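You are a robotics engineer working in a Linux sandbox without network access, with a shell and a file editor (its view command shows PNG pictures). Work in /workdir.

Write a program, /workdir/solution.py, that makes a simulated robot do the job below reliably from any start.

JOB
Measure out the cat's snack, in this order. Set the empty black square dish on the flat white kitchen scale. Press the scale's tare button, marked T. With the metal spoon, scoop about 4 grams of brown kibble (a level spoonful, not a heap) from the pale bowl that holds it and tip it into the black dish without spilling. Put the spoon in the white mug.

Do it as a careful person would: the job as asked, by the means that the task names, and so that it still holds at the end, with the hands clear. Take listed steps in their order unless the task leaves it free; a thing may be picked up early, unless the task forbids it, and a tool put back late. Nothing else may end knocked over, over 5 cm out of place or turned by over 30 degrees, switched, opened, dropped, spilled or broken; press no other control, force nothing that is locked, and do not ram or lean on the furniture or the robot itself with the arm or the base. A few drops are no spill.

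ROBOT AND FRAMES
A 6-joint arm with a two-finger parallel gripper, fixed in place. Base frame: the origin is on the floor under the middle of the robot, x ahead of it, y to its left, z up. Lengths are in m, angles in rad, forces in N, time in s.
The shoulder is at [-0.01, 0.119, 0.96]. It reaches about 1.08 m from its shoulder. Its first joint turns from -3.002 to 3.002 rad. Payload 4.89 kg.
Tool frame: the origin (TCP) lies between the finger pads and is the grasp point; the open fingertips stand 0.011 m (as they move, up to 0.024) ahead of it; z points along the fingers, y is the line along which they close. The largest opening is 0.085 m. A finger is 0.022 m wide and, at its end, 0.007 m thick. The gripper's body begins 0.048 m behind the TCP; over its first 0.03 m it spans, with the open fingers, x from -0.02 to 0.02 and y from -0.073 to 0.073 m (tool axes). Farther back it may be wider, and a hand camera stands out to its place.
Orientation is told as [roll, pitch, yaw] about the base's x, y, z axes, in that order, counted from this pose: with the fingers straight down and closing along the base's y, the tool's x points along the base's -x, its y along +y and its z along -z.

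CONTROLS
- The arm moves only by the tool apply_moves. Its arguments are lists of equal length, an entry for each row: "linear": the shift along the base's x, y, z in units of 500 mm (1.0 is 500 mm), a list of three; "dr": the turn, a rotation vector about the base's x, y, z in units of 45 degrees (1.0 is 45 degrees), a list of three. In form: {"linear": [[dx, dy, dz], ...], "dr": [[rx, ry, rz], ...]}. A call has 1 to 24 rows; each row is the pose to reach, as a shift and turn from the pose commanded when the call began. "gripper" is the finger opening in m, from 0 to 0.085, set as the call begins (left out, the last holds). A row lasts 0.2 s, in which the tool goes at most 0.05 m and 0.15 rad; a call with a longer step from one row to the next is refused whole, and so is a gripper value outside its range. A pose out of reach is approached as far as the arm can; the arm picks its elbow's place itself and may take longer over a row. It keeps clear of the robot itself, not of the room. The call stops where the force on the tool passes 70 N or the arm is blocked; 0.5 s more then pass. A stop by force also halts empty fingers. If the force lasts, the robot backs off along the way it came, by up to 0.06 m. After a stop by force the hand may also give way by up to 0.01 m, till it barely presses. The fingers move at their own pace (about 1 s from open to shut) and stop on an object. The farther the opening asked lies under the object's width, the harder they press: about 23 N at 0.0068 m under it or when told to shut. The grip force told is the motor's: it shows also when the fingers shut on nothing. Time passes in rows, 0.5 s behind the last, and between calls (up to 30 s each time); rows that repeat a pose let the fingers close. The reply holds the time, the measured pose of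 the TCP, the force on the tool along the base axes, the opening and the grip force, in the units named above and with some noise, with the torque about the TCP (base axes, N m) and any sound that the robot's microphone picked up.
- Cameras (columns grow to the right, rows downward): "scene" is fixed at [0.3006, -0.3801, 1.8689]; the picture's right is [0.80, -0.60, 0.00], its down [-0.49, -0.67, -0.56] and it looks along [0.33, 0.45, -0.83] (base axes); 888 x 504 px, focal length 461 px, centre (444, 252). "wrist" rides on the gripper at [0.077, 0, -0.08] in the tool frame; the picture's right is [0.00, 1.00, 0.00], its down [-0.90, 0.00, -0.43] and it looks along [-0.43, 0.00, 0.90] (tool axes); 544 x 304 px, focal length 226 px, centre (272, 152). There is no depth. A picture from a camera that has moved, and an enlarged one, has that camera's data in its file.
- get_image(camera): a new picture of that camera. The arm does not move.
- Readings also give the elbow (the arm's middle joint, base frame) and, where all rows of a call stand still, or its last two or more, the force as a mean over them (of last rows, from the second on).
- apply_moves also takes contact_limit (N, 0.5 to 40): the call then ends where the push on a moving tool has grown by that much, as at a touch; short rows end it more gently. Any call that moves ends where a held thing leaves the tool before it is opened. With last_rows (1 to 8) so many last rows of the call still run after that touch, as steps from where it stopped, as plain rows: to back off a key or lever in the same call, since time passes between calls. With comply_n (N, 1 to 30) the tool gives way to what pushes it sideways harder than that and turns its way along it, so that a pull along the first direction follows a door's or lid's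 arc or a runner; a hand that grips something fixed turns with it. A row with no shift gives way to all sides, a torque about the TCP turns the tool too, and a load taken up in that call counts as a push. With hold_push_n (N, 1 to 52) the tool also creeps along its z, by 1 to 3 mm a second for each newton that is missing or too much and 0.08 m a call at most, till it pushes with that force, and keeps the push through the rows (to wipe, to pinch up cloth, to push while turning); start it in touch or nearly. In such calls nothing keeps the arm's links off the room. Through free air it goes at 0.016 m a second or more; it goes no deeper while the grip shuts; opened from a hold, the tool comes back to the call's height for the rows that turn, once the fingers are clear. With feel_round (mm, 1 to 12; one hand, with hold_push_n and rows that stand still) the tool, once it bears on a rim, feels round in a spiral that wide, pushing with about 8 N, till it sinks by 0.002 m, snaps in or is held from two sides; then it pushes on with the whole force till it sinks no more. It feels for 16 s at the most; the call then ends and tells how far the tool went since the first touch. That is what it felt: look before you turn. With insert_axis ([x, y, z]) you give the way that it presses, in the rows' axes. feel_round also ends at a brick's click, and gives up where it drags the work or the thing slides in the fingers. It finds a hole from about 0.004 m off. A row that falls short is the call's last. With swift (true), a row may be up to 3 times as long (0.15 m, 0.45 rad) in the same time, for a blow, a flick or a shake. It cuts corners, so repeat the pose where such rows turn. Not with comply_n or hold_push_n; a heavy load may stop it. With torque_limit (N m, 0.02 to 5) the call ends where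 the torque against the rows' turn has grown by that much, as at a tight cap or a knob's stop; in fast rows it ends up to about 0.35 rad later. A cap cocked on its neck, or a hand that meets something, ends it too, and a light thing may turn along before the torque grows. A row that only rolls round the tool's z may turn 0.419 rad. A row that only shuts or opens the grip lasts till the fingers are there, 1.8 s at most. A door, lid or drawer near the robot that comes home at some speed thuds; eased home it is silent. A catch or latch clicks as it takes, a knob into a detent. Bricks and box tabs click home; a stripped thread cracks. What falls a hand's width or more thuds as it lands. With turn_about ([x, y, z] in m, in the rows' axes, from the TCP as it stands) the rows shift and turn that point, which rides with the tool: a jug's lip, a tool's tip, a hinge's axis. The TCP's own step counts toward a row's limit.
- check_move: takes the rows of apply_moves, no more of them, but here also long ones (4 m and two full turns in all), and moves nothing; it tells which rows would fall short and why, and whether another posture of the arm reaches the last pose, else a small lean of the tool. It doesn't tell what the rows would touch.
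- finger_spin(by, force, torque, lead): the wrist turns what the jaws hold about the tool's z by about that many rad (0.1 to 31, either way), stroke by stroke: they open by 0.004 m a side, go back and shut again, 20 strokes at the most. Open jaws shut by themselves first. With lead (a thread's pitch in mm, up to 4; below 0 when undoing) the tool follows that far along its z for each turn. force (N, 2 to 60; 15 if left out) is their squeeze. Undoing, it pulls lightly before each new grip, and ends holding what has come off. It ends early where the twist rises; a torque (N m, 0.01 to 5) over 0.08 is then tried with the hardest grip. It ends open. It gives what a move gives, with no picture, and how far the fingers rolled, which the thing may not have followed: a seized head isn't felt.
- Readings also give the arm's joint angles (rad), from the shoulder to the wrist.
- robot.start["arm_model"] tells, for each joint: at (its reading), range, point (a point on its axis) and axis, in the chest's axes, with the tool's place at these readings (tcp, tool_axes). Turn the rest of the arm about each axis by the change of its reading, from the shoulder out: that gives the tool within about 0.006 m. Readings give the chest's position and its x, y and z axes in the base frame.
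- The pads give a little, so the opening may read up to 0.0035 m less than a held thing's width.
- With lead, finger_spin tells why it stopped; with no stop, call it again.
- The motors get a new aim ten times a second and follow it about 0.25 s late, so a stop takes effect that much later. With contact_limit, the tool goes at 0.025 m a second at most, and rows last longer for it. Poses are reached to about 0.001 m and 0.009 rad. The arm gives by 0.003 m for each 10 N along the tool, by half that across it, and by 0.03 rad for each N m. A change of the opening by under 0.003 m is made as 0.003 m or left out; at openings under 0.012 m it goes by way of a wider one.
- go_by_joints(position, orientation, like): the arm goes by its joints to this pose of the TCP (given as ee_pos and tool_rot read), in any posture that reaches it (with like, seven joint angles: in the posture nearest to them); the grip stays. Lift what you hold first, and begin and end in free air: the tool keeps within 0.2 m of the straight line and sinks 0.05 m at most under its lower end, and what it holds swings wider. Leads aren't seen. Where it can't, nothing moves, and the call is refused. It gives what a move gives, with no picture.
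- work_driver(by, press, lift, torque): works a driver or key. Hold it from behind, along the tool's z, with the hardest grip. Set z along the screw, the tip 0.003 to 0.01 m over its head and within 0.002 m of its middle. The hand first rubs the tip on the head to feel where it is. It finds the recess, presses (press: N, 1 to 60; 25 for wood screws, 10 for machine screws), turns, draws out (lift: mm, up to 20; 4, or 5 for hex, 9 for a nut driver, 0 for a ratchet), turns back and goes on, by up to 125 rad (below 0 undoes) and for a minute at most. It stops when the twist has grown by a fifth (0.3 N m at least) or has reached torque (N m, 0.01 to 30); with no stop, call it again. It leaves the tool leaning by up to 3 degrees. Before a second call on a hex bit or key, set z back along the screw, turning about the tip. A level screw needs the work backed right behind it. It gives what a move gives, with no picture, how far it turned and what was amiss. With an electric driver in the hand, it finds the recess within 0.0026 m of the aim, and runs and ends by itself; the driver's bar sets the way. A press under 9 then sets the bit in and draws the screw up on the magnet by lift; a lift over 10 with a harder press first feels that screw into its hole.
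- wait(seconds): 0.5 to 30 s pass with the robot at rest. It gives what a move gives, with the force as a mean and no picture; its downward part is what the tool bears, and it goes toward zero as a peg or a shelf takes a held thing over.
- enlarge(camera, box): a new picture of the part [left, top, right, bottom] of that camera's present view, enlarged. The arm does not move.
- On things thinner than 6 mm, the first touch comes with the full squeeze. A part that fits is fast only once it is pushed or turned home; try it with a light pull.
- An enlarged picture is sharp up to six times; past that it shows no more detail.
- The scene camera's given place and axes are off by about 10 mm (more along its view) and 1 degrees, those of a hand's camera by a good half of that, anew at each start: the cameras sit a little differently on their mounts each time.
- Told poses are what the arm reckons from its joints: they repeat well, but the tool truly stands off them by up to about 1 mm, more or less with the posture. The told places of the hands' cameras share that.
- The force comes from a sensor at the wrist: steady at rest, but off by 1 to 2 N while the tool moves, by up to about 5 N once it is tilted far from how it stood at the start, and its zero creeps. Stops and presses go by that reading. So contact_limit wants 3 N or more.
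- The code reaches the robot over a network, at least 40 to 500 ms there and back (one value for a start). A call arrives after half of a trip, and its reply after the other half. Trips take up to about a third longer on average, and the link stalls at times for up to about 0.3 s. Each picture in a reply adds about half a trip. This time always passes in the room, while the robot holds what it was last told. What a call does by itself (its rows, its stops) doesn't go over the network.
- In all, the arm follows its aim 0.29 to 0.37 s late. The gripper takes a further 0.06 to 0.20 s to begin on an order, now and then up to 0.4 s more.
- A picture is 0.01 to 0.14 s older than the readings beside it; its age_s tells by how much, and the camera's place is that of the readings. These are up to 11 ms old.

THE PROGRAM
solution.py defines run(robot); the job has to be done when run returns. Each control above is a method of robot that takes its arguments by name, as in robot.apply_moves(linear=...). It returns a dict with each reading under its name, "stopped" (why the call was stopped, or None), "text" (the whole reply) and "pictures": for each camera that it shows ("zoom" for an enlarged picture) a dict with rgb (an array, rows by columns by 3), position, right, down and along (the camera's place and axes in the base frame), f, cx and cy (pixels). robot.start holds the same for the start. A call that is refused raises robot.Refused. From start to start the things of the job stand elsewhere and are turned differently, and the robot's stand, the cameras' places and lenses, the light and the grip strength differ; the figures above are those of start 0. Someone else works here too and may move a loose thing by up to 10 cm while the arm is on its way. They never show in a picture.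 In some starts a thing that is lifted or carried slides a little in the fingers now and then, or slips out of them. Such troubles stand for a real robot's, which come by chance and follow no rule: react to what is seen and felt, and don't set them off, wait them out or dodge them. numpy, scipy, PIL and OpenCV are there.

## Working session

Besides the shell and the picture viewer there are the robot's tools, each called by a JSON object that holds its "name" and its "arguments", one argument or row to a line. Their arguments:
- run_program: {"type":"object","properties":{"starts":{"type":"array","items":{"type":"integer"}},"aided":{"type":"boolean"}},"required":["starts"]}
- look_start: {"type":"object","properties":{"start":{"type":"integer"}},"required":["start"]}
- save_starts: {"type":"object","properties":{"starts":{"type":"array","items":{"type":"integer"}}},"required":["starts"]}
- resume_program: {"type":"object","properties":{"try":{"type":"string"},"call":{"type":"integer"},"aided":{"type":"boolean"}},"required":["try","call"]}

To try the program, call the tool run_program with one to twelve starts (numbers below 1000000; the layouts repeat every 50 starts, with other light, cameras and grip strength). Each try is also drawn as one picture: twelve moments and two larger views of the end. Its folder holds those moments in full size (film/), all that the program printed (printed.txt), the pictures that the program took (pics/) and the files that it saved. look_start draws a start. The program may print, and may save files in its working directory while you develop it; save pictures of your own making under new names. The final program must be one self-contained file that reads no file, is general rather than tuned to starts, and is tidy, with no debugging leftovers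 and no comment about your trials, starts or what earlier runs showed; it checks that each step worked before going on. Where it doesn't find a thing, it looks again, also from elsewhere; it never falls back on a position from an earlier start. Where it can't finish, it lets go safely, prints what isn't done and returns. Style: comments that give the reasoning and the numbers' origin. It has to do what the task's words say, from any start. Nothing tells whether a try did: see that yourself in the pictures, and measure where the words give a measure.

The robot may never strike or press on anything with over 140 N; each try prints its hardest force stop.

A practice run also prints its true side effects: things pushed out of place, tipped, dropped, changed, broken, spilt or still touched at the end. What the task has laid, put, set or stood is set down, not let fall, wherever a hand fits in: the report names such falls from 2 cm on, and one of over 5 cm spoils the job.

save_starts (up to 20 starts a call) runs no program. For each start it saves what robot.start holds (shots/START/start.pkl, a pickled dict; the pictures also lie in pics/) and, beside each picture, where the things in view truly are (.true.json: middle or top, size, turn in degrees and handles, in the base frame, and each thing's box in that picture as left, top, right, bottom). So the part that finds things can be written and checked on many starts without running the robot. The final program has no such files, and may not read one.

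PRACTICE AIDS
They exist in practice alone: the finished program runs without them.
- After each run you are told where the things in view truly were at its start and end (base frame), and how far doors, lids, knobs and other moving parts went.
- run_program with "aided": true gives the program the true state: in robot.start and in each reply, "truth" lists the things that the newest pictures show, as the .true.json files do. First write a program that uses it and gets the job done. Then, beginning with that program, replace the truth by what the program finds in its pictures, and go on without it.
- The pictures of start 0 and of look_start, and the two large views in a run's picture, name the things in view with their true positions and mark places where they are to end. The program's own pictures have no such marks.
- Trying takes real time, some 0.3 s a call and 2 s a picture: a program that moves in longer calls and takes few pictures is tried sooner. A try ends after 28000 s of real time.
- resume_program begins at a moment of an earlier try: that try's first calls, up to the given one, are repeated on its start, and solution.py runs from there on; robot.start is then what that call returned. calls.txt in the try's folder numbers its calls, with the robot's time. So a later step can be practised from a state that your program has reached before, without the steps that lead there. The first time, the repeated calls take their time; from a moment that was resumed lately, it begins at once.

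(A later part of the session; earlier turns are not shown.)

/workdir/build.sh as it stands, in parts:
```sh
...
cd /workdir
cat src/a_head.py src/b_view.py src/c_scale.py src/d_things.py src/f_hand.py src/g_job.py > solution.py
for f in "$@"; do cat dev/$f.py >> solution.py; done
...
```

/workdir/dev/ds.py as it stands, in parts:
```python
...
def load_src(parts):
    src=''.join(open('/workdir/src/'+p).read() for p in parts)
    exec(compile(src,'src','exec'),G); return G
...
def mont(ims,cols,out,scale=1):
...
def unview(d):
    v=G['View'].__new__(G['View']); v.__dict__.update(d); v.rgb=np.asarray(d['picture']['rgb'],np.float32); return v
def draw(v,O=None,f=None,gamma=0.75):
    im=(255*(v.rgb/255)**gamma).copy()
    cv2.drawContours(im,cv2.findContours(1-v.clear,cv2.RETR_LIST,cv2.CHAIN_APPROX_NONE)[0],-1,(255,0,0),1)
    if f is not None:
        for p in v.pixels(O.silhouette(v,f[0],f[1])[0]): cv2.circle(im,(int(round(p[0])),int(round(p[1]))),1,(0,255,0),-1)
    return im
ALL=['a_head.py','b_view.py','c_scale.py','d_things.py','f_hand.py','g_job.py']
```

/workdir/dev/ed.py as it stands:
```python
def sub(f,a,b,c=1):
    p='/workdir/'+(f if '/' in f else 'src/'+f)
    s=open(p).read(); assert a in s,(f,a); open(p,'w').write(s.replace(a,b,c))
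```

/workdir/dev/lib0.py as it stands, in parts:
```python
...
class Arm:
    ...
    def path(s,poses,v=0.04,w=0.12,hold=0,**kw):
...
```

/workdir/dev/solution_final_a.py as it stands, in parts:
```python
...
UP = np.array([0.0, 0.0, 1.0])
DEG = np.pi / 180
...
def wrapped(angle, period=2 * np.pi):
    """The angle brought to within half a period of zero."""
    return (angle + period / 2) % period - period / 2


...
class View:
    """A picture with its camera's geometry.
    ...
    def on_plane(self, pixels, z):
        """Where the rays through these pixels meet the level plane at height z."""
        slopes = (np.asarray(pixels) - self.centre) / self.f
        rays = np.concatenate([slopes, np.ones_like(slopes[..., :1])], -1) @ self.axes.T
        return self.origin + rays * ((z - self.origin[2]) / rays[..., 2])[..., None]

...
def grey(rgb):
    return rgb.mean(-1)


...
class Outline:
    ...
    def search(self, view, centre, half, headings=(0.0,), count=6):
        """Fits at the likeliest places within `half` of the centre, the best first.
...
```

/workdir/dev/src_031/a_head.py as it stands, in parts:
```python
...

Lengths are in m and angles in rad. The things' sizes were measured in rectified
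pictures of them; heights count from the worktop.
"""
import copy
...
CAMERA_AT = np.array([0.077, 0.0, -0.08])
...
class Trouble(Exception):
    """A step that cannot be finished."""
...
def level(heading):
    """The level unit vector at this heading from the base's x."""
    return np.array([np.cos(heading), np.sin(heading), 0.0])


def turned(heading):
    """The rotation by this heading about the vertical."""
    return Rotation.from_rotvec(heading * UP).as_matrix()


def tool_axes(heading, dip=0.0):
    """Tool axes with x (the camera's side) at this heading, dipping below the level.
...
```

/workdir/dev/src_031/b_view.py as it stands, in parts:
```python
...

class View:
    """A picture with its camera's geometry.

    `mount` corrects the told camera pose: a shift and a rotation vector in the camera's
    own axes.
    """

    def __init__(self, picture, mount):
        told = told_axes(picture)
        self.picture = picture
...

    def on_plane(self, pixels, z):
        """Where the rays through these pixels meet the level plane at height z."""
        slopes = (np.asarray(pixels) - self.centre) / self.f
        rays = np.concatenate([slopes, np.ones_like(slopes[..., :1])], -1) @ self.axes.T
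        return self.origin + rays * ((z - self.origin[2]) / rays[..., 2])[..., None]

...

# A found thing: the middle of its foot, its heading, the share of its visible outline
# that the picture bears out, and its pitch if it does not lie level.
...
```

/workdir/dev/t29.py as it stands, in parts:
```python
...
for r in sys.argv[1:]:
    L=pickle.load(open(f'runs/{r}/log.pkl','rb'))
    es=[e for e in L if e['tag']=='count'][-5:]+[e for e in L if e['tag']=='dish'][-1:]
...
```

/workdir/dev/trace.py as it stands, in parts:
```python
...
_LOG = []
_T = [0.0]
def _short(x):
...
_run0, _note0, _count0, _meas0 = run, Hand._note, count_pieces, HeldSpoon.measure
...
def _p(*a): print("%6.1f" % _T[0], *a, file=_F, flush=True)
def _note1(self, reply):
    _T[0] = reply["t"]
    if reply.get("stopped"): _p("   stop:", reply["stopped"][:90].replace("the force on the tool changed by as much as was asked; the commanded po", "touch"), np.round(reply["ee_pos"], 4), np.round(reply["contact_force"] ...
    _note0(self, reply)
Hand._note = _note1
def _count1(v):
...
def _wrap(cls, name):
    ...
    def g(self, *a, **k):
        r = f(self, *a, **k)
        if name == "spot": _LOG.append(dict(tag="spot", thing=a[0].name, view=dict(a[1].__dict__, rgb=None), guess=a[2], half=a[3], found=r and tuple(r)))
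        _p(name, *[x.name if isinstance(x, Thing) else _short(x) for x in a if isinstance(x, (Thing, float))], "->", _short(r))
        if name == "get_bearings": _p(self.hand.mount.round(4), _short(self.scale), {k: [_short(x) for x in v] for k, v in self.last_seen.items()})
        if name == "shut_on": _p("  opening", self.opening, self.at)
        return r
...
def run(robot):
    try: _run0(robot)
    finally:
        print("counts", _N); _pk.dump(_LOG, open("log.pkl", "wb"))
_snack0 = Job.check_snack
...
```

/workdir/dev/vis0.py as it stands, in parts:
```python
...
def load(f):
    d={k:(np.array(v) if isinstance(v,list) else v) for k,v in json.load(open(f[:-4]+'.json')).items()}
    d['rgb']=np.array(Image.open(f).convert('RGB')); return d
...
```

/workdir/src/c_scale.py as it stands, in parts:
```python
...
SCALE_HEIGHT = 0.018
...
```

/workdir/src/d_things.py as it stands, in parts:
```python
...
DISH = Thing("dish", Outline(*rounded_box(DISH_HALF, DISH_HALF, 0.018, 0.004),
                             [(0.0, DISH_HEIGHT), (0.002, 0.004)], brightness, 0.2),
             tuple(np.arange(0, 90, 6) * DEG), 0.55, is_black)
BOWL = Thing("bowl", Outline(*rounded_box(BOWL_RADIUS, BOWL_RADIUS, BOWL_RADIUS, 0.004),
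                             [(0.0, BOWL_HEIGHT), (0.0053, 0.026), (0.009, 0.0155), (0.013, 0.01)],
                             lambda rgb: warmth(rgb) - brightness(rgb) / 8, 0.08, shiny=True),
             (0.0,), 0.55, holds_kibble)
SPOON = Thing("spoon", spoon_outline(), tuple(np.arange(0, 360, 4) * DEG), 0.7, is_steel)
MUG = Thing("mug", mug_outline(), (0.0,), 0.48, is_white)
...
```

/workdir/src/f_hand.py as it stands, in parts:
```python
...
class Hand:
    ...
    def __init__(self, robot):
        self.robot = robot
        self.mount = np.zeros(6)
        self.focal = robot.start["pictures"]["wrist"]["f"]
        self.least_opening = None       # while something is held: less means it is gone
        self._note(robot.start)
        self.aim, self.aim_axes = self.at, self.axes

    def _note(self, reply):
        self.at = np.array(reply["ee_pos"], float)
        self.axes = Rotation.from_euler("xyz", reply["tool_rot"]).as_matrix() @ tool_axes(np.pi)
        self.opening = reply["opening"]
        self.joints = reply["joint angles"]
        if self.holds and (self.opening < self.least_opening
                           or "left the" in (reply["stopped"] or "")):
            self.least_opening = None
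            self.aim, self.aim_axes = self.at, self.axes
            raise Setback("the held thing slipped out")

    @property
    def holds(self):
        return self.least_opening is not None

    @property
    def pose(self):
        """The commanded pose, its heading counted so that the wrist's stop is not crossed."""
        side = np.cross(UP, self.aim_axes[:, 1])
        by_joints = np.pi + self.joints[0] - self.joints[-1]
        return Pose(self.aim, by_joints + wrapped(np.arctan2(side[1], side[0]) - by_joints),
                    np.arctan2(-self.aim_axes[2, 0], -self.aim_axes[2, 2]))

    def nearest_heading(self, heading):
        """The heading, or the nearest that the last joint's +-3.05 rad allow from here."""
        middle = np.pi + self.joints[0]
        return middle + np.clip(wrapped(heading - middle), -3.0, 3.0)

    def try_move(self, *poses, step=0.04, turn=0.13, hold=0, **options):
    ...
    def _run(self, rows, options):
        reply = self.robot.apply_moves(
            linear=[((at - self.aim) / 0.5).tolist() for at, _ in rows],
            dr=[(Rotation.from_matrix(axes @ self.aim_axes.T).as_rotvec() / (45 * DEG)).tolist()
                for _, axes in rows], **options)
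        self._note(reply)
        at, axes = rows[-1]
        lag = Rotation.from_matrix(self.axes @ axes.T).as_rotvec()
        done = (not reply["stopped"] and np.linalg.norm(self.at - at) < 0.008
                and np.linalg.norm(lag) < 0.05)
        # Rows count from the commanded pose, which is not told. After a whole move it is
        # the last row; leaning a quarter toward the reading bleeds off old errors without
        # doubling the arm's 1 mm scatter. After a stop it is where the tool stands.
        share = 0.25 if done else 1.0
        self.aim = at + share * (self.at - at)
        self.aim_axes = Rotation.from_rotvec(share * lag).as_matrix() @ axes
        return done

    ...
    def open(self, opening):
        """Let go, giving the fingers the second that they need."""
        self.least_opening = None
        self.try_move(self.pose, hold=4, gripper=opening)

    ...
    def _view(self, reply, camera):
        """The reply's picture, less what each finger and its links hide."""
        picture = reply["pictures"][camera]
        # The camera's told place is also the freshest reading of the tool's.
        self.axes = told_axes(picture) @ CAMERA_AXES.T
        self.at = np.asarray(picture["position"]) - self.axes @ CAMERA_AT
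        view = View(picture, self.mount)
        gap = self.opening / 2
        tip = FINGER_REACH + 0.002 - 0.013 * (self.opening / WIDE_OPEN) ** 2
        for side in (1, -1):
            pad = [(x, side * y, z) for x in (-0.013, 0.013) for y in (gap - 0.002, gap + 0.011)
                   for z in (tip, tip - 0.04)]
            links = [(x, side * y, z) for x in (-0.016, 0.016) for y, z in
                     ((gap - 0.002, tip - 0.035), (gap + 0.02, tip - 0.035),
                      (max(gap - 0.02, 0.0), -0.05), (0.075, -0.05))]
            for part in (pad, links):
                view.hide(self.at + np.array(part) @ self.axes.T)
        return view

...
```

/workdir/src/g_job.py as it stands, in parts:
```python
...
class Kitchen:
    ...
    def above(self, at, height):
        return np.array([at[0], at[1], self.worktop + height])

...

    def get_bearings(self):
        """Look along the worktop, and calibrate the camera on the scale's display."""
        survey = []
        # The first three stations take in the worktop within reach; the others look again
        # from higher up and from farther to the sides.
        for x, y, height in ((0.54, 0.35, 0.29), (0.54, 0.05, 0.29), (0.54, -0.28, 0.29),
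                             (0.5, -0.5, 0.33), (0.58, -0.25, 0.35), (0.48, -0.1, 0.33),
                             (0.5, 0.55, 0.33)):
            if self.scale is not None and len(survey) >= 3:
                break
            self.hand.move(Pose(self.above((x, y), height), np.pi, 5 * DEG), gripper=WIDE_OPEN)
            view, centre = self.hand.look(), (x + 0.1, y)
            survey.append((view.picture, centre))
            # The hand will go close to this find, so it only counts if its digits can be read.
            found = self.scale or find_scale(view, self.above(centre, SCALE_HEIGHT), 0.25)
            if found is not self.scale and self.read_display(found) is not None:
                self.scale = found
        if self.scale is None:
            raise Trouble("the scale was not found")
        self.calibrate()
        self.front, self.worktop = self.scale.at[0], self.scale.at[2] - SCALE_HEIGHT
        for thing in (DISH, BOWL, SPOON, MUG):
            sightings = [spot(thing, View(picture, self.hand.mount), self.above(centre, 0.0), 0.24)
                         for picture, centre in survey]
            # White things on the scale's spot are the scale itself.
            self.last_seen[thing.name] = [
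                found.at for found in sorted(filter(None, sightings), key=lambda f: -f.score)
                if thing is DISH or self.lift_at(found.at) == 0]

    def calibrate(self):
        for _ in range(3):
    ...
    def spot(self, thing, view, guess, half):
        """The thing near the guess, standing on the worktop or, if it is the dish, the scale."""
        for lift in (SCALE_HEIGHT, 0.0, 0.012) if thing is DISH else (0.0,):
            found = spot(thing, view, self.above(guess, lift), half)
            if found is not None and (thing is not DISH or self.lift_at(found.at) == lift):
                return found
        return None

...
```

View /workdir/shots/33/pics/000_scene.png

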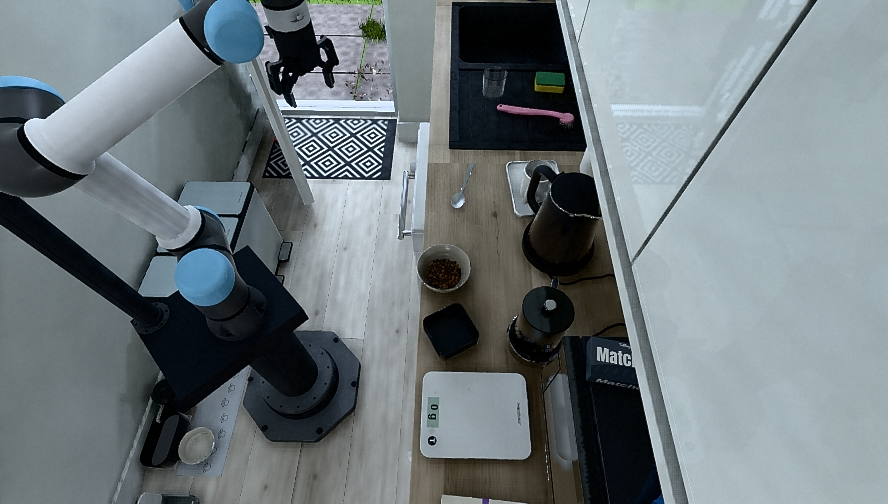

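```bash
cd /workdir && cat > dev/t31.py <<'E'
import sys,pickle,json,time; sys.path.insert(0,'dev')
from ds import *
g=load_src(ALL); globals().update(g)
print(cv2.__version__)
def room_heading(views):
    headings,weights=[],[]
    for view in views:
        ends=cv2.createLineSegmentDetector().detect(grey(view.rgb).astype(np.uint8))[0].reshape(-1,2,2)
        slopes=(ends-view.centre)/view.f
        rays=np.concatenate([slopes,np.ones_like(slopes[...,:1])],-1)@view.axes.T
        along=np.cross(np.cross(rays[:,0],rays[:,1]),UP)
        headings.append(np.arctan2(along[:,1],along[:,0])); weights.append(np.linalg.norm(ends[:,0]-ends[:,1],axis=1))
    headings,weights=np.concatenate(headings),np.concatenate(weights)
    weights=np.where(weights>25,weights,0)
    trials=np.arange(-45,45,0.1)*DEG
    votes=np.exp(-0.5*(wrapped(headings-trials[:,None],np.pi/2)/(1.5*DEG))**2)@weights
    b=trials[votes.argmax()]
    return b, votes.max()/votes[np.abs(wrapped(trials-b,np.pi/2))>8*DEG].max()
if __name__=='__main__':
  for s in sorted(int(x.split('/')[-1]) for x in glob.glob('shots/*')):
    d=pickle.load(open(f'shots/{s}/start.pkl','rb'))
    v=View(d['pictures']['scene'],np.zeros(6))
    t=time.time(); h,r=room_heading([v]); aim=v.on_plane(v.centre,0.9)
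    true=45*DEG if s%50==33 else 0
    print(s,'err %.1f ratio %.1f aim err %.0f'%(wrapped(h-true,np.pi/2)/DEG,r,(np.arctan2(aim[1],aim[0])-true)/DEG), '%.2fs'%(time.time()-t))
E
python dev/t31.py
```

```text
4.12.0
0 err -0.7 ratio 10.0 aim err 12 0.06s
1 err 0.2 ratio 7.5 aim err 1 0.04s
2 err 0.3 ratio 8.4 aim err -5 0.04s
3 err 0.5 ratio 13.0 aim err -8 0.05s
4 err -0.6 ratio 11.2 aim err 0 0.04s
5 err 0.5 ratio 6.0 aim err 6 0.04s
6 err 0.8 ratio 8.8 aim err -13 0.04s
7 err 1.2 ratio 11.8 aim err 1 0.05s
8 err -0.2 ratio 9.5 aim err 16 0.05s
9 err 0.0 ratio 8.0 aim err 4 0.05s
10 err 0.5 ratio 6.3 aim err -0 0.04s
11 err 0.4 ratio 12.4 aim err -1 0.05s
12 err 0.5 ratio 8.9 aim err 15 0.05s
13 err 0.3 ratio 10.8 aim err -4 0.05s
14 err -1.2 ratio 9.5 aim err -2 0.05s
15 err 0.5 ratio 10.4 aim err 2 0.05s
16 err 0.1 ratio 11.1 aim err 16 0.05s
17 err 0.5 ratio 9.9 aim err 12 0.05s
18 err 0.5 ratio 6.0 aim err 21 0.06s
19 err -0.6 ratio 6.4 aim err -8 0.05s
20 err 0.8 ratio 12.0 aim err -2 0.05s
21 err 0.5 ratio 9.5 aim err -13 0.04s
22 err -0.4 ratio 13.2 aim err 0 0.04s
23 err 0.7 ratio 11.8 aim err 3 0.05s
24 err 0.8 ratio 5.2 aim err -1 0.04s
25 err -0.4 ratio 5.5 aim err -1 0.04s
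26 err 0.4 ratio 14.6 aim err -3 0.05s
27 err -0.6 ratio 12.0 aim err 2 0.05s
28 err 0.8 ratio 10.2 aim err 2 0.05s
29 err -0.3 ratio 8.2 aim err 18 0.05s
30 err 0.7 ratio 10.2 aim err 14 0.05s
31 err -0.4 ratio 10.4 aim err -3 0.05s
32 err 1.5 ratio 6.6 aim err -4 0.05s
33 err 0.6 ratio 8.4 aim err 10 0.04s
34 err 0.2 ratio 10.4 aim err -6 0.04s
35 err 1.1 ratio 15.1 aim err 1 0.04s
36 err 0.7 ratio 7.2 aim err 9 0.04s
37 err 0.4 ratio 12.9 aim err 3 0.05s
38 err 1.3 ratio 8.5 aim err -12 0.05s
39 err -0.4 ratio 5.5 aim err 7 0.03s
83 err -0.4 ratio 8.4 aim err -3 0.05s
133 err 0.0 ratio 9.3 aim err 11 0.04s
183 err 0.7 ratio 8.2 aim err -4 0.05s
233 err 0.0 ratio 6.5 aim err -4 0.04s
```

```bash
cd /workdir && cat runs/032_start28/pics/002_wrist.json | head -30; ls runs/032_start28/pics | head -12; grep -h -A1 "get_bearings" runs/032_start28/trace.txt | cut -c1-200; cat > dev/t32.py <<'E'
import sys,pickle,json,re; sys.path.insert(0,'dev')
from t31 import *
def pic(f):
    j=json.load(open(f[:-4]+'.json')); return j
for r in sorted(glob.glob('runs/03[012]_start*')+glob.glob('runs/029_start*')):
    L=open(r+'/trace.txt').read().split('\n')
    i=[k for k,l in enumerate(L) if 'get_bearings' in l][0]
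    mount=np.array([float(x) for x in re.search(r'\[(.*?)\]',L[i+1]).group(1).split()])
    fs=sorted(glob.glob(r+'/pics/*_wrist.png'))[1:]
    vs=[]
    for f in fs[:10]:
        j=pic(f); j=j.get('camera',j) if isinstance(j.get('camera'),dict) else j
        p=dict(j,rgb=cv2.imread(f)[...,::-1])
        vs.append(View(p,mount))
    a=room_heading(vs[:3]); b=room_heading(vs)
    print(r,'survey %.1f (%.1f) all %.1f (%.1f)'%(a[0]/DEG,a[1],b[0]/DEG,b[1]), re.search(r'h(-?[\d.]+)',L[i+1]).group(1))
E
python dev/t32.py
```

```text
{"position": [0.456, 0.3509, 1.2635], "right": [0.0007, 1.0, -0.0026], "down": [0.8621, 0.0007, 0.5067], "along": [0.5067, -0.0026, -0.8621], "f": 226.5, "cx": 272.0, "cy": 152.0, "age_s": 0.045}000_scene.json
000_scene.png
000_wrist.json
000_wrist.png
002_wrist.json
002_wrist.png
005_wrist.json
005_wrist.png
007_wrist.json
007_wrist.png
008_zoom.json
008_zoom.png
  26.6 get_bearings -> None
  26.6 [ 0.0007 -0.0018  0.0072  0.0064 -0.0031  0.0034] (0.5635 -0.2600 0.9285 h0.3 s0.63) {'dish': ['[0.616, -0.048, 0.9105]', '[0.6151, -0.0512, 0.9105]'], 'bowl': ['[0.5884, 0.1385, 0.9105]', '[0.
4.12.0
runs/029_start22 survey 0.0 (17.2) all 0.0 (21.9) 0.1
runs/029_start23 survey 0.0 (14.6) all 0.1 (16.3) 0.1
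runs/029_start24 survey 0.0 (13.5) all 0.1 (10.3) 0.3
runs/030_start25 survey 0.1 (12.0) all 0.0 (11.8) 0.2
runs/030_start26 survey 0.0 (12.2) all 0.0 (16.3) 0.1
runs/030_start27 survey 0.0 (18.6) all 0.0 (18.5) 0.2
runs/031_start18 survey -0.1 (14.2) all 0.0 (14.5) 0.2
runs/031_start21 survey 0.0 (12.9) all 0.0 (21.0) 0.1
runs/031_start27 survey 0.1 (18.4) all 0.1 (19.4) 0.2
runs/031_start3 survey 0.1 (8.4) all 0.1 (11.6) 0.2
runs/032_start28 survey -0.1 (18.1) all -0.1 (19.7) 0.3
runs/032_start29 survey 0.0 (15.0) all 0.0 (15.8) 0.1
runs/032_start52 survey 0.0 (19.2) all 0.0 (23.4) 0.2
runs/032_start64 survey -0.1 (14.3) all 0.0 (20.2) 0.1
runs/032_start66 survey 0.0 (14.3) all 0.0 (17.2) 0.2
runs/032_start67 survey 0.2 (8.9) all 0.1 (14.7) 0.2
runs/032_start75 survey 0.1 (13.9) all 0.1 (12.3) 0.2
runs/032_start76 survey 0.2 (10.7) all 0.2 (13.3) 0.3
```

```bash
cd /workdir && cp -r src dev/src_033 && python - <<'E'
import sys
sys.path.insert(0,'dev')
from ed import sub
a,b,f,g='src/a_head.py','src/b_view.py','src/f_hand.py','src/g_job.py'
sub(a,'''Lengths are in m and angles in rad. The things' sizes were measured in rectified
pictures of them; heights count from the worktop.
''','''The robot may stand at any angle to the worktop, so places are told in a frame that is
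turned about the base's vertical until x points to the worktop's back and y along it.
Lengths are in m and angles in rad. The things' sizes were measured in rectified
pictures of them; heights count from the worktop.
''')
sub(a,'''"""The level unit vector at this heading from the base's x."""''','''"""The level unit vector at this heading from x."""''')
sub(b,'''class View:
''','''def told_from(picture, heading):
    """The picture with its camera's pose told in a frame that is turned by this heading."""
    return {**picture, **{key: np.asarray(picture[key]) @ turned(heading)
                          for key in ("position", "right", "down", "along")}}


class View:
''')
sub(b,'''    def on_plane(self, pixels, z):
        """Where the rays through these pixels meet the level plane at height z."""
        slopes = (np.asarray(pixels) - self.centre) / self.f
        rays = np.concatenate([slopes, np.ones_like(slopes[..., :1])], -1) @ self.axes.T
''','''    def rays(self, pixels):
        slopes = (np.asarray(pixels) - self.centre) / self.f
        return np.concatenate([slopes, np.ones_like(slopes[..., :1])], -1) @ self.axes.T

    def on_plane(self, pixels, z):
        """Where the rays through these pixels meet the level plane at height z."""
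        rays = self.rays(pixels)
''')
sub(b,'''# A found thing: the middle''','''def room_heading(views, near):
    """The heading of the room's axis that lies within 45 degrees of `near`.

    Most long edges (worktop, cupboards, floorboards) are level and run along an axis.
    Each votes, by its length, for the heading that it would have as a level line.
    """
    trials = near + np.arange(-45, 45, 0.1) * DEG
    votes = np.zeros(len(trials))
    for view in views:
        lines = cv2.createLineSegmentDetector().detect(grey(view.rgb).astype(np.uint8))[0]
        for ends in [] if lines is None else lines.reshape(-1, 2, 2):
            length = np.linalg.norm(ends[1] - ends[0])
            if length > 25:                      # pixels; from there on, good to 1.5 degrees
                along = np.cross(np.cross(*view.rays(ends)), UP)
                off = wrapped(trials - np.arctan2(along[1], along[0]), np.pi / 2)
                votes += length * np.exp(-0.5 * (off / (1.5 * DEG)) ** 2)
    if not votes.any():
        raise Trouble("the run of the worktop could not be made out")
    return trials[votes.argmax()]


# A found thing: the middle''')
sub(f,'''        self.mount = np.zeros(6)
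''','''        self.facing = 0.0               # the heading of our frame's x in the base frame
        self.mount = np.zeros(6)
''')
sub(f,'''        self.at = np.array(reply["ee_pos"], float)
        self.axes = Rotation.from_euler("xyz", reply["tool_rot"]).as_matrix() @ tool_axes(np.pi)
''','''        back, turn = turned(-self.facing), Rotation.from_euler("xyz", reply["tool_rot"])
        self.at, self.axes = back @ reply["ee_pos"], back @ turn.as_matrix() @ tool_axes(np.pi)
''')
sub(f,'''    @property
    def holds(self):''','''    def turn_frame(self, heading):
        """From now on, tell everything in a frame turned by this much. Nothing moves."""
        self.facing += heading
        self.at, self.axes, self.aim, self.aim_axes = (
            turned(-heading) @ old for old in (self.at, self.axes, self.aim, self.aim_axes))

    @property
    def holds(self):''')
sub(f,'''        by_joints = np.pi + self.joints[0] - self.joints[-1]
''','''        by_joints = self.middle_heading - self.joints[-1]
''')
sub(f,'''    @property
    def pose(self):''','''    @property
    def middle_heading(self):
        """The heading of an upright tool with the last joint in the middle of its range."""
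        return np.pi + self.joints[0] - self.facing

    @property
    def pose(self):''')
sub(f,'''        middle = np.pi + self.joints[0]
        return middle + np.clip(wrapped(heading - middle), -3.0, 3.0)
''','''        return self.middle_heading + np.clip(wrapped(heading - self.middle_heading), -3.0, 3.0)
''')
sub(f,'''        reply = self.robot.apply_moves(
            linear=[((at - self.aim) / 0.5).tolist() for at, _ in rows],
            dr=[(Rotation.from_matrix(axes @ self.aim_axes.T).as_rotvec() / (45 * DEG)).tolist()
                for _, axes in rows], **options)
        self._note(reply)
''','''        shifts = np.array([at - self.aim for at, _ in rows])
        turns = Rotation.from_matrix([axes @ self.aim_axes.T for _, axes in rows]).as_rotvec()
        to_base = turned(self.facing).T
        reply = self.robot.apply_moves(linear=(shifts @ to_base / 0.5).tolist(),
                                       dr=(turns @ to_base / (45 * DEG)).tolist(), **options)
        self._note(reply)
''')
sub(f,'''        picture = reply["pictures"][camera]
''','''        picture = told_from(reply["pictures"][camera], self.facing)
''')
sub(f,'''        self.at = np.asarray(picture["position"]) - self.axes @ CAMERA_AT
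''','''        self.at = picture["position"] - self.axes @ CAMERA_AT
''')
s=open(f).read().replace('in_base','in_room'); open(f,'w').write(s)
s=open(g).read().replace('in_base','in_room'); open(g,'w').write(s)
sub(g,'''    def get_bearings(self):
        """Look along the worktop, and calibrate the camera on the scale's display."""
        survey = []
''','''    def get_bearings(self):
        """Square up to the worktop, look along it, and calibrate the camera on the scale."""
        # Of the room's axes, the worktop lies along the one toward what the fixed camera watches.
        scene = View(self.hand.robot.start["pictures"]["scene"], np.zeros(6))
        watched = scene.on_plane(scene.centre, self.worktop)
        self.hand.turn_frame(room_heading([scene], np.arctan2(watched[1], watched[0])))
        survey = []
''')
sub(g,'''        self.calibrate()
        self.front, self.worktop = self.scale.at[0], self.scale.at[2] - SCALE_HEIGHT
        for thing in (DISH, BOWL, SPOON, MUG):
            sightings = [spot(thing, View(picture, self.hand.mount), self.above(centre, 0.0), 0.24)
                         for picture, centre in survey]
''','''        self.calibrate()
        # The fixed camera's axes are a degree off; the calibrated one takes that out.
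        error = room_heading([View(picture, self.hand.mount) for picture, _ in survey], 0.0)
        self.hand.turn_frame(error)
        self.scale = self.scale._replace(at=turned(-error) @ self.scale.at,
                                         heading=self.scale.heading - error)
        self.front, self.worktop = self.scale.at[0], self.scale.at[2] - SCALE_HEIGHT
        for thing in (DISH, BOWL, SPOON, MUG):
            sightings = [spot(thing, View(told_from(picture, error), self.hand.mount),
                              self.above(centre, 0.0), 0.24) for picture, centre in survey]
''')
sub('dev/trace.py','_p(self.hand.mount.round(4),','_p(self.hand.mount.round(4), "facing %.1f" % (self.hand.facing / DEG),')
sub('dev/trace.py','''    _note0(self, reply)
''','''    _note0(self, reply); _J.append((reply["t"], reply["joint angles"], reply["elbow"], self.at.copy()))
''')
sub('dev/trace.py','_T = [0.0]','_T = [0.0]; _J = []')
sub('dev/trace.py','print("counts", _N);','print("counts", _N); _pk.dump(_J, open("joints.pkl", "wb"));')
E
grep -l in_base dev/*.py; sed -i 's/in_base/in_room/g' dev/dropper.py dev/faker*.py dev/leantest.py dev/trace.py; ./build.sh trace; awk 'length>100 {print FILENAME": "FNR": "length}' src/*.py; grep -n "base" src/*.py
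cat > dev/t33.py <<'E'
import sys,pickle,time; sys.path.insert(0,'dev')
from ds import *
g=load_src(ALL); globals().update(g)
out=[]
for s in sorted(int(x.split('/')[-1]) for x in glob.glob('shots/*')):
    d=pickle.load(open(f'shots/{s}/start.pkl','rb'))
    v=View(d['pictures']['scene'],np.zeros(6)); w=v.on_plane(v.centre,0.9)
    t=time.time(); out.append('%d:%.1f'%(s,room_heading([v],np.arctan2(w[1],w[0]))/DEG))
print(out,time.time()-t)
E
python dev/t33.py
```

```text
dev/exp1.py
dev/solution_final_a.py
1577 solution.py
src/a_head.py:8:turned about the base's vertical until x points to the worktop's back and y along it.
src/f_hand.py:19:        self.facing = 0.0               # the heading of our frame's x in the base frame
src/f_hand.py:80:        to_base = turned(self.facing).T
src/f_hand.py:81:        reply = self.robot.apply_moves(linear=(shifts @ to_base / 0.5).tolist(),
src/f_hand.py:82:                                       dr=(turns @ to_base / (45 * DEG)).tolist(), **options)
['0:-0.7', '1:0.2', '2:0.3', '3:0.5', '4:-0.6', '5:0.5', '6:0.8', '7:1.2', '8:-0.2', '9:-0.0', '10:0.5', '11:0.4', '12:0.6', '13:0.3', '14:-1.2', '15:0.5', '16:0.1', '17:0.5', '18:0.5', '19:-0.6', '20:0.7', '21:0.5', '22:-0.5', '23:0.8', '24:0.7', '25:-0.4', '26:0.4', '27:-0.6', '28:0.7', '29:-0.3', '30:0.7', '31:-0.3', '32:1.5', '33:45.6', '34:0.2', '35:1.0', '36:0.7', '37:0.4', '38:1.3', '39:-0.4', '83:44.6', '133:45.0', '183:45.6', '233:45.0'] 0.04512500762939453
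```

{"name": "run_program", "arguments": {
  "starts": [33,83,133,183,233]
}}

```text
start 33: the program ran to its end; ended at 224 s after 123 calls; force stops 0; side effects: none; picture: runs/035_start33/film.png
truly, at the start (base frame, m): feeder dish middle [0.519, 0.327, 0.932], turned -106.0 degrees; kitchen scale pan top [0.692, 0.253, 0.928], turned -45.0 degrees; kitchen scale tare button middle [0.657, 0.141, 0.929], slid to -0.0 (shut 0.0, open 0.002); dessert spoon middle [0.221, 0.671, 0.914], turned -151.0 degrees; cat bowl middle [0.393, 0.426, 0.932], turned 134.0 degrees; mug middle [0.383, 0.77, 0.96], turned -75.0 degrees
truly, at the end (base frame, m): feeder dish middle [0.691, 0.254, 0.95], turned -134.0 degrees; kitchen scale pan top [0.692, 0.253, 0.928], turned -45.0 degrees; kitchen scale tare button middle [0.657, 0.141, 0.929], slid to -0.0 (shut 0.0, open 0.002); dessert spoon middle [0.396, 0.797, 0.992], turned 123.0 degrees; cat bowl middle [0.393, 0.426, 0.932], turned 134.0 degrees; mug middle [0.383, 0.77, 0.96], turned -75.0 degrees; kitchen scale middle [0.679, 0.24, 0.919], turned -45.0 degrees; microwave door middle [0.853, 0.275, 1.046], turned to 0.0 degrees (shut 0.0, open 100.0); frother lid middle [0.661, 0.449, 1.098], turned -65.0 degrees; match box middle [0.82, 0.41, 1.184], turned 35.0 degrees; frothing jug middle [0.651, 0.47, 1.022], turned -65.0 degrees; milk frother start button middle [0.605, 0.423, 0.941], slid to -0.0 (shut 0.0, open 0.002); chocolate gift box middle [0.849, 0.085, 0.942], turned -49.0 degrees; milk frother middle [0.661, 0.449, 0.939], turned -65.0 degrees; microwave power dial middle [0.996, 0.093, 1.097], turned to 180.0 degrees (shut 0.0, open 180.0); microwave timer dial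 middle [0.996, 0.093, 1.004], turned to 0.0 degrees (shut 0.0, open 300.0)
truly, parts that move: kitchen scale tare button slides from 0 (shut) to 2 (open) mm: -0 at the start, -0 to 1.6 on the way, -0 at the end; kettle lid turns from 0 (shut) to 82 (open) degrees: -0 at the start, -0 to -0 on the way, -0 at the end; milk frother start button slides from 0 (shut) to 2 (open) mm: -0 at the start, -0 to -0 on the way, -0 at the end; washing machine soap drawer slides from 0 (shut) to 200 (open) mm: 0 at the start, 0 to 0 on the way, 0 at the end; microwave door turns from 0 (shut) to 100 (open) degrees: 0 at the start, 0 to 0 on the way, 0 at the end; microwave power dial turns from 0 (shut) to 180 (open) degrees: 180 at the start, 180 to 180 on the way, 180 at the end; microwave turntable turns from 0 (shut) to 90 (open) degrees: 0 at the start, 0 to 0 on the way, 0 at the end; microwave timer dial turns from 0 (shut) to 300 (open) degrees: 0 at the start, 0 to 0 on the way, 0 at the end
Done: the scale shows 4 g, and the spoon is in the mug.
counts [7, 9]

start 83: the program ran to its end; ended at 281 s after 143 calls; force stops 0; side effects: none; picture: runs/035_start83/film.png
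truly, at the start (base frame, m): feeder dish middle [0.519, 0.327, 0.932], turned -106.0 degrees; kitchen scale pan top [0.691, 0.253, 0.928], turned -45.0 degrees; dessert spoon middle [0.221, 0.672, 0.914], turned -151.0 degrees; cat bowl middle [0.393, 0.426, 0.932], turned 134.0 degrees; mug middle [0.383, 0.771, 0.96], turned -75.0 degrees; kettle lid middle [0.53, 0.697, 1.125], turned to -0.0 degrees (shut 0.0, open 82.0)
truly, at the end (base frame, m): feeder dish middle [0.691, 0.255, 0.95], turned -135.0 degrees; kitchen scale pan top [0.691, 0.253, 0.928], turned -45.0 degrees; kitchen scale tare button middle [0.657, 0.141, 0.929], slid to -0.0 (shut 0.0, open 0.002); dessert spoon middle [0.396, 0.802, 0.995], turned 41.0 degrees; cat bowl middle [0.393, 0.426, 0.932], turned 134.0 degrees; mug middle [0.383, 0.771, 0.96], turned -75.0 degrees; kitchen scale middle [0.679, 0.241, 0.919], turned -45.0 degrees; microwave door middle [0.853, 0.276, 1.046], turned to 0.0 degrees (shut 0.0, open 100.0); frother lid middle [0.661, 0.449, 1.098], turned -65.0 degrees; match box middle [0.82, 0.41, 1.184], turned 35.0 degrees; frothing jug middle [0.651, 0.47, 1.022], turned -65.0 degrees; milk frother start button middle [0.605, 0.423, 0.941], slid to -0.0 (shut 0.0, open 0.002); chocolate gift box middle [0.848, 0.085, 0.942], turned -49.0 degrees; milk frother middle [0.661, 0.449, 0.939], turned -65.0 degrees; microwave power dial middle [0.996, 0.094, 1.097], turned to 180.0 degrees (shut 0.0, open 180.0); microwave timer dial middle [0.996, 0.094, 1.004], turned to 0.0 degrees (shut 0.0, open 300.0)
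truly, parts that move: kettle lid turns from 0 (shut) to 82 (open) degrees: -0 at the start, -0 to -0 on the way, -0 at the end; milk frother start button slides from 0 (shut) to 2 (open) mm: -0 at the start, -0 to -0 on the way, -0 at the end; washing machine soap drawer slides from 0 (shut) to 200 (open) mm: 0 at the start, 0 to 0 on the way, 0 at the end; kitchen scale tare button slides from 0 (shut) to 2 (open) mm: -0 at the start, -0 to 1.2 on the way, -0 at the end; microwave door turns from 0 (shut) to 100 (open) degrees: 0 at the start, 0 to 0 on the way, 0 at the end; microwave power dial turns from 0 (shut) to 180 (open) degrees: 180 at the start, 180 to 180 on the way, 180 at the end; microwave turntable turns from 0 (shut) to 90 (open) degrees: 0 at the start, 0 to 0 on the way, 0 at the end; microwave timer dial turns from 0 (shut) to 300 (open) degrees: 0 at the start, 0 to 0 on the way, 0 at the end
Done: the scale shows 4 g, and the spoon is in the mug.
counts [8, 3, 3, 1]

start 133: the program ran to its end; ended at 405 s after 235 calls; force stops 0; side effects: none; picture: runs/035_start133/film.png
truly, at the start (base frame, m): feeder dish middle [0.519, 0.327, 0.932], turned -106.0 degrees; kitchen scale pan top [0.692, 0.253, 0.928], turned -45.0 degrees; kitchen scale tare button middle [0.657, 0.141, 0.929], slid to -0.0 (shut 0.0, open 0.002); dessert spoon middle [0.221, 0.671, 0.914], turned -151.0 degrees; cat bowl middle [0.393, 0.426, 0.932], turned 134.0 degrees; mug middle [0.383, 0.77, 0.96], turned -75.0 degrees; frother lid middle [0.661, 0.449, 1.098], turned -65.0 degrees; frothing jug middle [0.651, 0.47, 1.022], turned -65.0 degrees; milk frother start button middle [0.605, 0.423, 0.941], slid to -0.0 (shut 0.0,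 open 0.002); kettle lid middle [0.53, 0.697, 1.125], turned to -0.0 degrees (shut 0.0, open 82.0)
truly, at the end (base frame, m): feeder dish middle [0.691, 0.255, 0.95], turned -135.0 degrees; kitchen scale pan top [0.692, 0.253, 0.928], turned -45.0 degrees; kitchen scale tare button middle [0.657, 0.141, 0.929], slid to -0.0 (shut 0.0, open 0.002); cat bowl middle [0.393, 0.426, 0.932], turned 134.0 degrees; mug middle [0.383, 0.77, 0.96], turned -75.0 degrees; kitchen scale middle [0.679, 0.24, 0.919], turned -45.0 degrees; microwave door middle [0.853, 0.275, 1.046], turned to 0.0 degrees (shut 0.0, open 100.0); frother lid middle [0.661, 0.449, 1.098], turned -65.0 degrees; match box middle [0.82, 0.41, 1.184], turned 35.0 degrees; frothing jug middle [0.651, 0.47, 1.022], turned -65.0 degrees; milk frother start button middle [0.605, 0.423, 0.941], slid to -0.0 (shut 0.0, open 0.002); chocolate gift box middle [0.849, 0.085, 0.942], turned -49.0 degrees; milk frother middle [0.661, 0.449, 0.939], turned -65.0 degrees; microwave power dial middle [0.996, 0.093, 1.097], turned to 180.0 degrees (shut 0.0, open 180.0); microwave timer dial middle [0.996, 0.093, 1.004], turned to 0.0 degrees (shut 0.0, open 300.0); popcorn bag middle [1.009, 0.377, 1.212]
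truly, parts that move: kitchen scale tare button slides from 0 (shut) to 2 (open) mm: -0 at the start, -0 to 1.2 on the way, -0 at the end; milk frother start button slides from 0 (shut) to 2 (open) mm: -0 at the start, -0 to -0 on the way, -0 at the end; kettle lid turns from 0 (shut) to 82 (open) degrees: -0 at the start, -0 to -0 on the way, -0 at the end; washing machine soap drawer slides from 0 (shut) to 200 (open) mm: 0 at the start, 0 to 0 on the way, 0 at the end; microwave door turns from 0 (shut) to 100 (open) degrees: 0 at the start, 0 to 0 on the way, 0 at the end; microwave power dial turns from 0 (shut) to 180 (open) degrees: 180 at the start, 180 to 180 on the way, 180 at the end; microwave turntable turns from 0 (shut) to 90 (open) degrees: 0 at the start, 0 to 0 on the way, 0 at the end; microwave timer dial turns from 0 (shut) to 300 (open) degrees: 0 at the start, 0 to 0 on the way, 0 at the end
Looking again: the dish is not where it was.
Done: the scale shows 3 g, and the spoon is in the mug.
counts [9, 2, 3, 3, 3, 2, 3, 2, 3, 3, 3, 3, 3, 3]

start 183: the program ran to its end; ended at 550 s after 317 calls; force stops 0; side effects: none; picture: runs/035_start183/film.png
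truly, at the start (base frame, m): feeder dish middle [0.519, 0.327, 0.932], turned -106.0 degrees; kitchen scale pan top [0.692, 0.253, 0.928], turned -45.0 degrees; dessert spoon middle [0.221, 0.671, 0.914], turned -151.0 degrees; cat bowl middle [0.393, 0.426, 0.932], turned 134.0 degrees; mug middle [0.383, 0.77, 0.96], turned -75.0 degrees; kettle lid middle [0.53, 0.697, 1.125], turned to -0.0 degrees (shut 0.0, open 82.0); frother lid middle [0.661, 0.449, 1.098], turned -65.0 degrees; kettle middle [0.503, 0.702, 1.024], turned 170.0 degrees; milk frother start button middle [0.605, 0.423, 0.941], slid to -0.0 (shut 0.0, open 0.002); frothing jug middle [0.651, 0.47, 1.022], turned -65.0 degrees
truly, at the end (base frame, m): feeder dish middle [0.689, 0.254, 0.95], turned -134.0 degrees; kitchen scale pan top [0.692, 0.253, 0.928], turned -45.0 degrees; kitchen scale tare button middle [0.657, 0.141, 0.929], slid to -0.0 (shut 0.0, open 0.002); dessert spoon middle [0.396, 0.8, 0.994], turned 41.0 degrees; cat bowl middle [0.393, 0.426, 0.932], turned 134.0 degrees; mug middle [0.383, 0.771, 0.96], turned -75.0 degrees; kitchen scale middle [0.679, 0.24, 0.919], turned -45.0 degrees; microwave door middle [0.853, 0.275, 1.046], turned to 0.0 degrees (shut 0.0, open 100.0); frother lid middle [0.661, 0.449, 1.098], turned -65.0 degrees; match box middle [0.82, 0.41, 1.184], turned 35.0 degrees; frothing jug middle [0.651, 0.47, 1.022], turned -65.0 degrees; milk frother start button middle [0.605, 0.423, 0.941], slid to -0.0 (shut 0.0, open 0.002); chocolate gift box middle [0.849, 0.085, 0.942], turned -49.0 degrees; milk frother middle [0.661, 0.449, 0.939], turned -65.0 degrees; microwave power dial middle [0.996, 0.093, 1.097], turned to 180.0 degrees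 (shut 0.0, open 180.0); microwave timer dial middle [0.996, 0.093, 1.004], turned to 0.0 degrees (shut 0.0, open 300.0)
truly, parts that move: kettle lid turns from 0 (shut) to 82 (open) degrees: -0 at the start, -0 to -0 on the way, -0 at the end; milk frother start button slides from 0 (shut) to 2 (open) mm: -0 at the start, -0 to -0 on the way, -0 at the end; washing machine soap drawer slides from 0 (shut) to 200 (open) mm: 0 at the start, 0 to 0 on the way, 0 at the end; microwave door turns from 0 (shut) to 100 (open) degrees: 0 at the start, 0 to 0 on the way, 0 at the end; microwave power dial turns from 0 (shut) to 180 (open) degrees: 180 at the start, 180 to 180 on the way, 180 at the end; kitchen scale tare button slides from 0 (shut) to 2 (open) mm: -0 at the start, -0 to 1 on the way, -0 at the end; microwave timer dial turns from 0 (shut) to 300 (open) degrees: 0 at the start, 0 to 0 on the way, 0 at the end; microwave turntable turns from 0 (shut) to 90 (open) degrees: 0 at the start, 0 to 0 on the way, 0 at the end
Done: the scale shows 4 g, and the spoon is in the mug.
counts [7, 13, 7, 13, 3, 5, 4, 9, 1, 5, 3, 3, 4, 1]

start 233: the program ran to its end; ended at 224 s after 131 calls; force stops 0; side effects: none; picture: runs/035_start233/film.png
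truly, at the start (base frame, m): feeder dish middle [0.519, 0.327, 0.932], turned -106.0 degrees; kitchen scale pan top [0.691, 0.253, 0.928], turned -45.0 degrees; kitchen scale tare button middle [0.657, 0.141, 0.929], slid to -0.0 (shut 0.0, open 0.002); dessert spoon middle [0.221, 0.672, 0.914], turned -151.0 degrees; cat bowl middle [0.393, 0.426, 0.932], turned 134.0 degrees; mug middle [0.383, 0.771, 0.96], turned -75.0 degrees; frother lid middle [0.661, 0.449, 1.098], turned -65.0 degrees; frothing jug middle [0.651, 0.47, 1.022], turned -65.0 degrees; milk frother start button middle [0.605, 0.423, 0.941], slid to -0.0 (shut 0.0, open 0.002); kettle lid middle [0.53, 0.697, 1.125], turned to -0.0 degrees (shut 0.0, open 82.0)
truly, at the end (base frame, m): feeder dish middle [0.691, 0.254, 0.95], turned -135.0 degrees; kitchen scale pan top [0.691, 0.253, 0.928], turned -45.0 degrees; kitchen scale tare button middle [0.657, 0.141, 0.929], slid to -0.0 (shut 0.0, open 0.002); dessert spoon middle [0.398, 0.795, 0.992], turned 106.0 degrees; cat bowl middle [0.393, 0.426, 0.932], turned 134.0 degrees; mug middle [0.383, 0.771, 0.96], turned -75.0 degrees; kitchen scale middle [0.679, 0.241, 0.919], turned -45.0 degrees; microwave door middle [0.853, 0.276, 1.046], turned to 0.0 degrees (shut 0.0, open 100.0); frother lid middle [0.661, 0.449, 1.098], turned -65.0 degrees; match box middle [0.82, 0.41, 1.184], turned 35.0 degrees; frothing jug middle [0.651, 0.47, 1.022], turned -65.0 degrees; milk frother start button middle [0.605, 0.423, 0.941], slid to -0.0 (shut 0.0, open 0.002); chocolate gift box middle [0.848, 0.085, 0.942], turned -49.0 degrees; milk frother middle [0.661, 0.449, 0.939], turned -65.0 degrees; microwave power dial middle [0.996,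 0.094, 1.097], turned to 180.0 degrees (shut 0.0, open 180.0); microwave timer dial middle [0.996, 0.094, 1.004], turned to 0.0 degrees (shut 0.0, open 300.0)
truly, parts that move: kitchen scale tare button slides from 0 (shut) to 2 (open) mm: -0 at the start, -0 to 1.3 on the way, -0 at the end; milk frother start button slides from 0 (shut) to 2 (open) mm: -0 at the start, -0 to -0 on the way, -0 at the end; kettle lid turns from 0 (shut) to 82 (open) degrees: -0 at the start, -0 to -0 on the way, -0 at the end; washing machine soap drawer slides from 0 (shut) to 200 (open) mm: 0 at the start, 0 to 0 on the way, 0 at the end; microwave door turns from 0 (shut) to 100 (open) degrees: 0 at the start, 0 to 0 on the way, 0 at the end; microwave power dial turns from 0 (shut) to 180 (open) degrees: 180 at the start, 180 to 180 on the way, 180 at the end; washing machine program dial turns from 0 (shut) to 315 (open) degrees: 0 at the start, 0 to 0 on the way, 0 at the end; microwave timer dial turns from 0 (shut) to 300 (open) degrees: 0 at the start, 0 to 0 on the way, 0 at the end
Looking again: the dish is not where it was.
Done: the scale shows 4 g, and the spoon is in the mug.
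counts [9]
```

```bash
cd /workdir && for s in 33 83 133 183 233; do echo == $s; grep -E "facing|read_display|scoop" runs/035_start$s/trace.txt | cut -c1-110 | sed 's/(0.*s0...)//' | tr '\n' ';' | tr -s ' '; echo; done; cat > dev/t34.py <<'E'
import sys,pickle; sys.path.insert(0,'dev')
from ds import *
g=load_src(ALL); globals().update(g)
ims=[]
for a in sys.argv[1:]:
    r,idx=a.split(':')
    L=pickle.load(open(f'runs/{r}/log.pkl','rb'))
    C=[e for e in L if e['tag']=='count']
    es=[C[int(i)] for i in idx.split(',')]+[e for e in L if e['tag']=='dish'][-1:]
    for e in es:
        v=unview(e['views'][0] if e['tag']=='count' else e['view'])
        im=draw(v,gamma=0.6)[:,92:452].copy()
        cv2.putText(im,r[9:]+' '+str(e.get('n','')),(3,295),0,0.6,(0,255,0),2); ims.append(im)
mont(ims,4,'a',1.0)
E
python dev/t34.py 035_start33:1 035_start233:0 035_start83:0,1,3 035_start133:0,1,2 035_start183:7,8,13
```

```text
== 33
 8.1 read_display -> 0; 28.7 [ 0.0007 -0.0056 -0.0007 -0.0011 -0.0023 0.0017] facing 45.1 {'dish; 82.3 read_display -> 0; 138.8 scoop 0.01 -> 7; 154.3 scoop 0.007734042553191489 -> 9; 166.7 read_display -> 4; 221.2 read_display -> 4;
== 83
 8.9 read_display -> 0; 31.2 [-0.0049 0.001 -0.0156 0.0044 -0.0011 0.0015] facing 44.9 {'dish; 86.7 read_display -> 0; 147.2 scoop 0.01 -> 8; 160.2 read_display -> 3; 175.0 scoop 0.03170212765957447 -> 3; 191.3 scoop 0.03428723404255319 -> 3; 207.6 scoop 0.03687234042553191 -> 1; 220.8 read_display -> 4; 278.4 read_display -> 4;
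== 133
 8.0 read_display -> 0; 26.0 [-0.0015 0.0019 -0.0015 -0.0038 0.0033 -0.0096] facing 45.1 {'dish; 96.7 read_display -> 0; 158.1 scoop 0.01 -> 9; 169.7 read_display -> 3; 182.6 scoop 0.03170212765957447 -> 2; 196.7 scoop 0.03278723404255319 -> 3; 210.9 scoop 0.03537234042553191 -> 3; 225.1 scoop 0.03795744680851063 -> 3; 239.3 scoop 0.038 -> 2; 253.4 scoop 0.038 -> 3; 267.5 scoop 0.038 -> 2; 281.6 scoop 0.038 -> 3; 295.8 scoop 0.038 -> 3; 309.9 scoop 0.038 -> 3; 324.0 scoop 0.038 -> 3; 338.1 scoop 0.038 -> 3; 352.2 scoop 0.038 -> 3; 403.4 read_display -> 3;
== 183
 8.1 read_display -> 0; 27.9 [ 0.0078 0.0042 0.0083 -0.0048 -0.0053 -0. ] facing 45.1 {'dish; 80.0 read_display -> 0; 150.3 scoop 0.01 -> 7; 165.5 scoop 0.007734042553191489 -> 13; 180.4 scoop 0.01446808510638298 -> 7; 210.0 scoop 0.012202127659574468 -> 13; 225.0 scoop 0.01893617021276596 -> 3; 254.0 scoop 0.010670212765957449 -> 5; 283.8 scoop 0.005404255319148938 -> 4; 312.6 scoop -0.0013617021276595724 -> 9; 324.6 read_display -> 3; 352.6 scoop 0.03170212765957447 -> 1; 364.7 read_display -> 3; 392.8 scoop 0.03170212765957447 -> 5; 421.6 scoop 0.03728723404255319 -> 3; 436.7 scoop 0.038 -> 3; 451.8 scoop 0.038 -> 4; 481.2 scoop 0.038 -> 1; 493.3 read_display -> 4; 547.3 read_display -> 4;
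== 233
 8.3 read_display -> 0; 26.9 [0.0011 0.002 0.0127 0.0056 0.0037 0.0006] facing 45.2 {'dish': ['[; 94.9 read_display -> 0; 158.6 scoop 0.01 -> 9; 170.5 read_display -> 4; 222.3 read_display -> 4;
```

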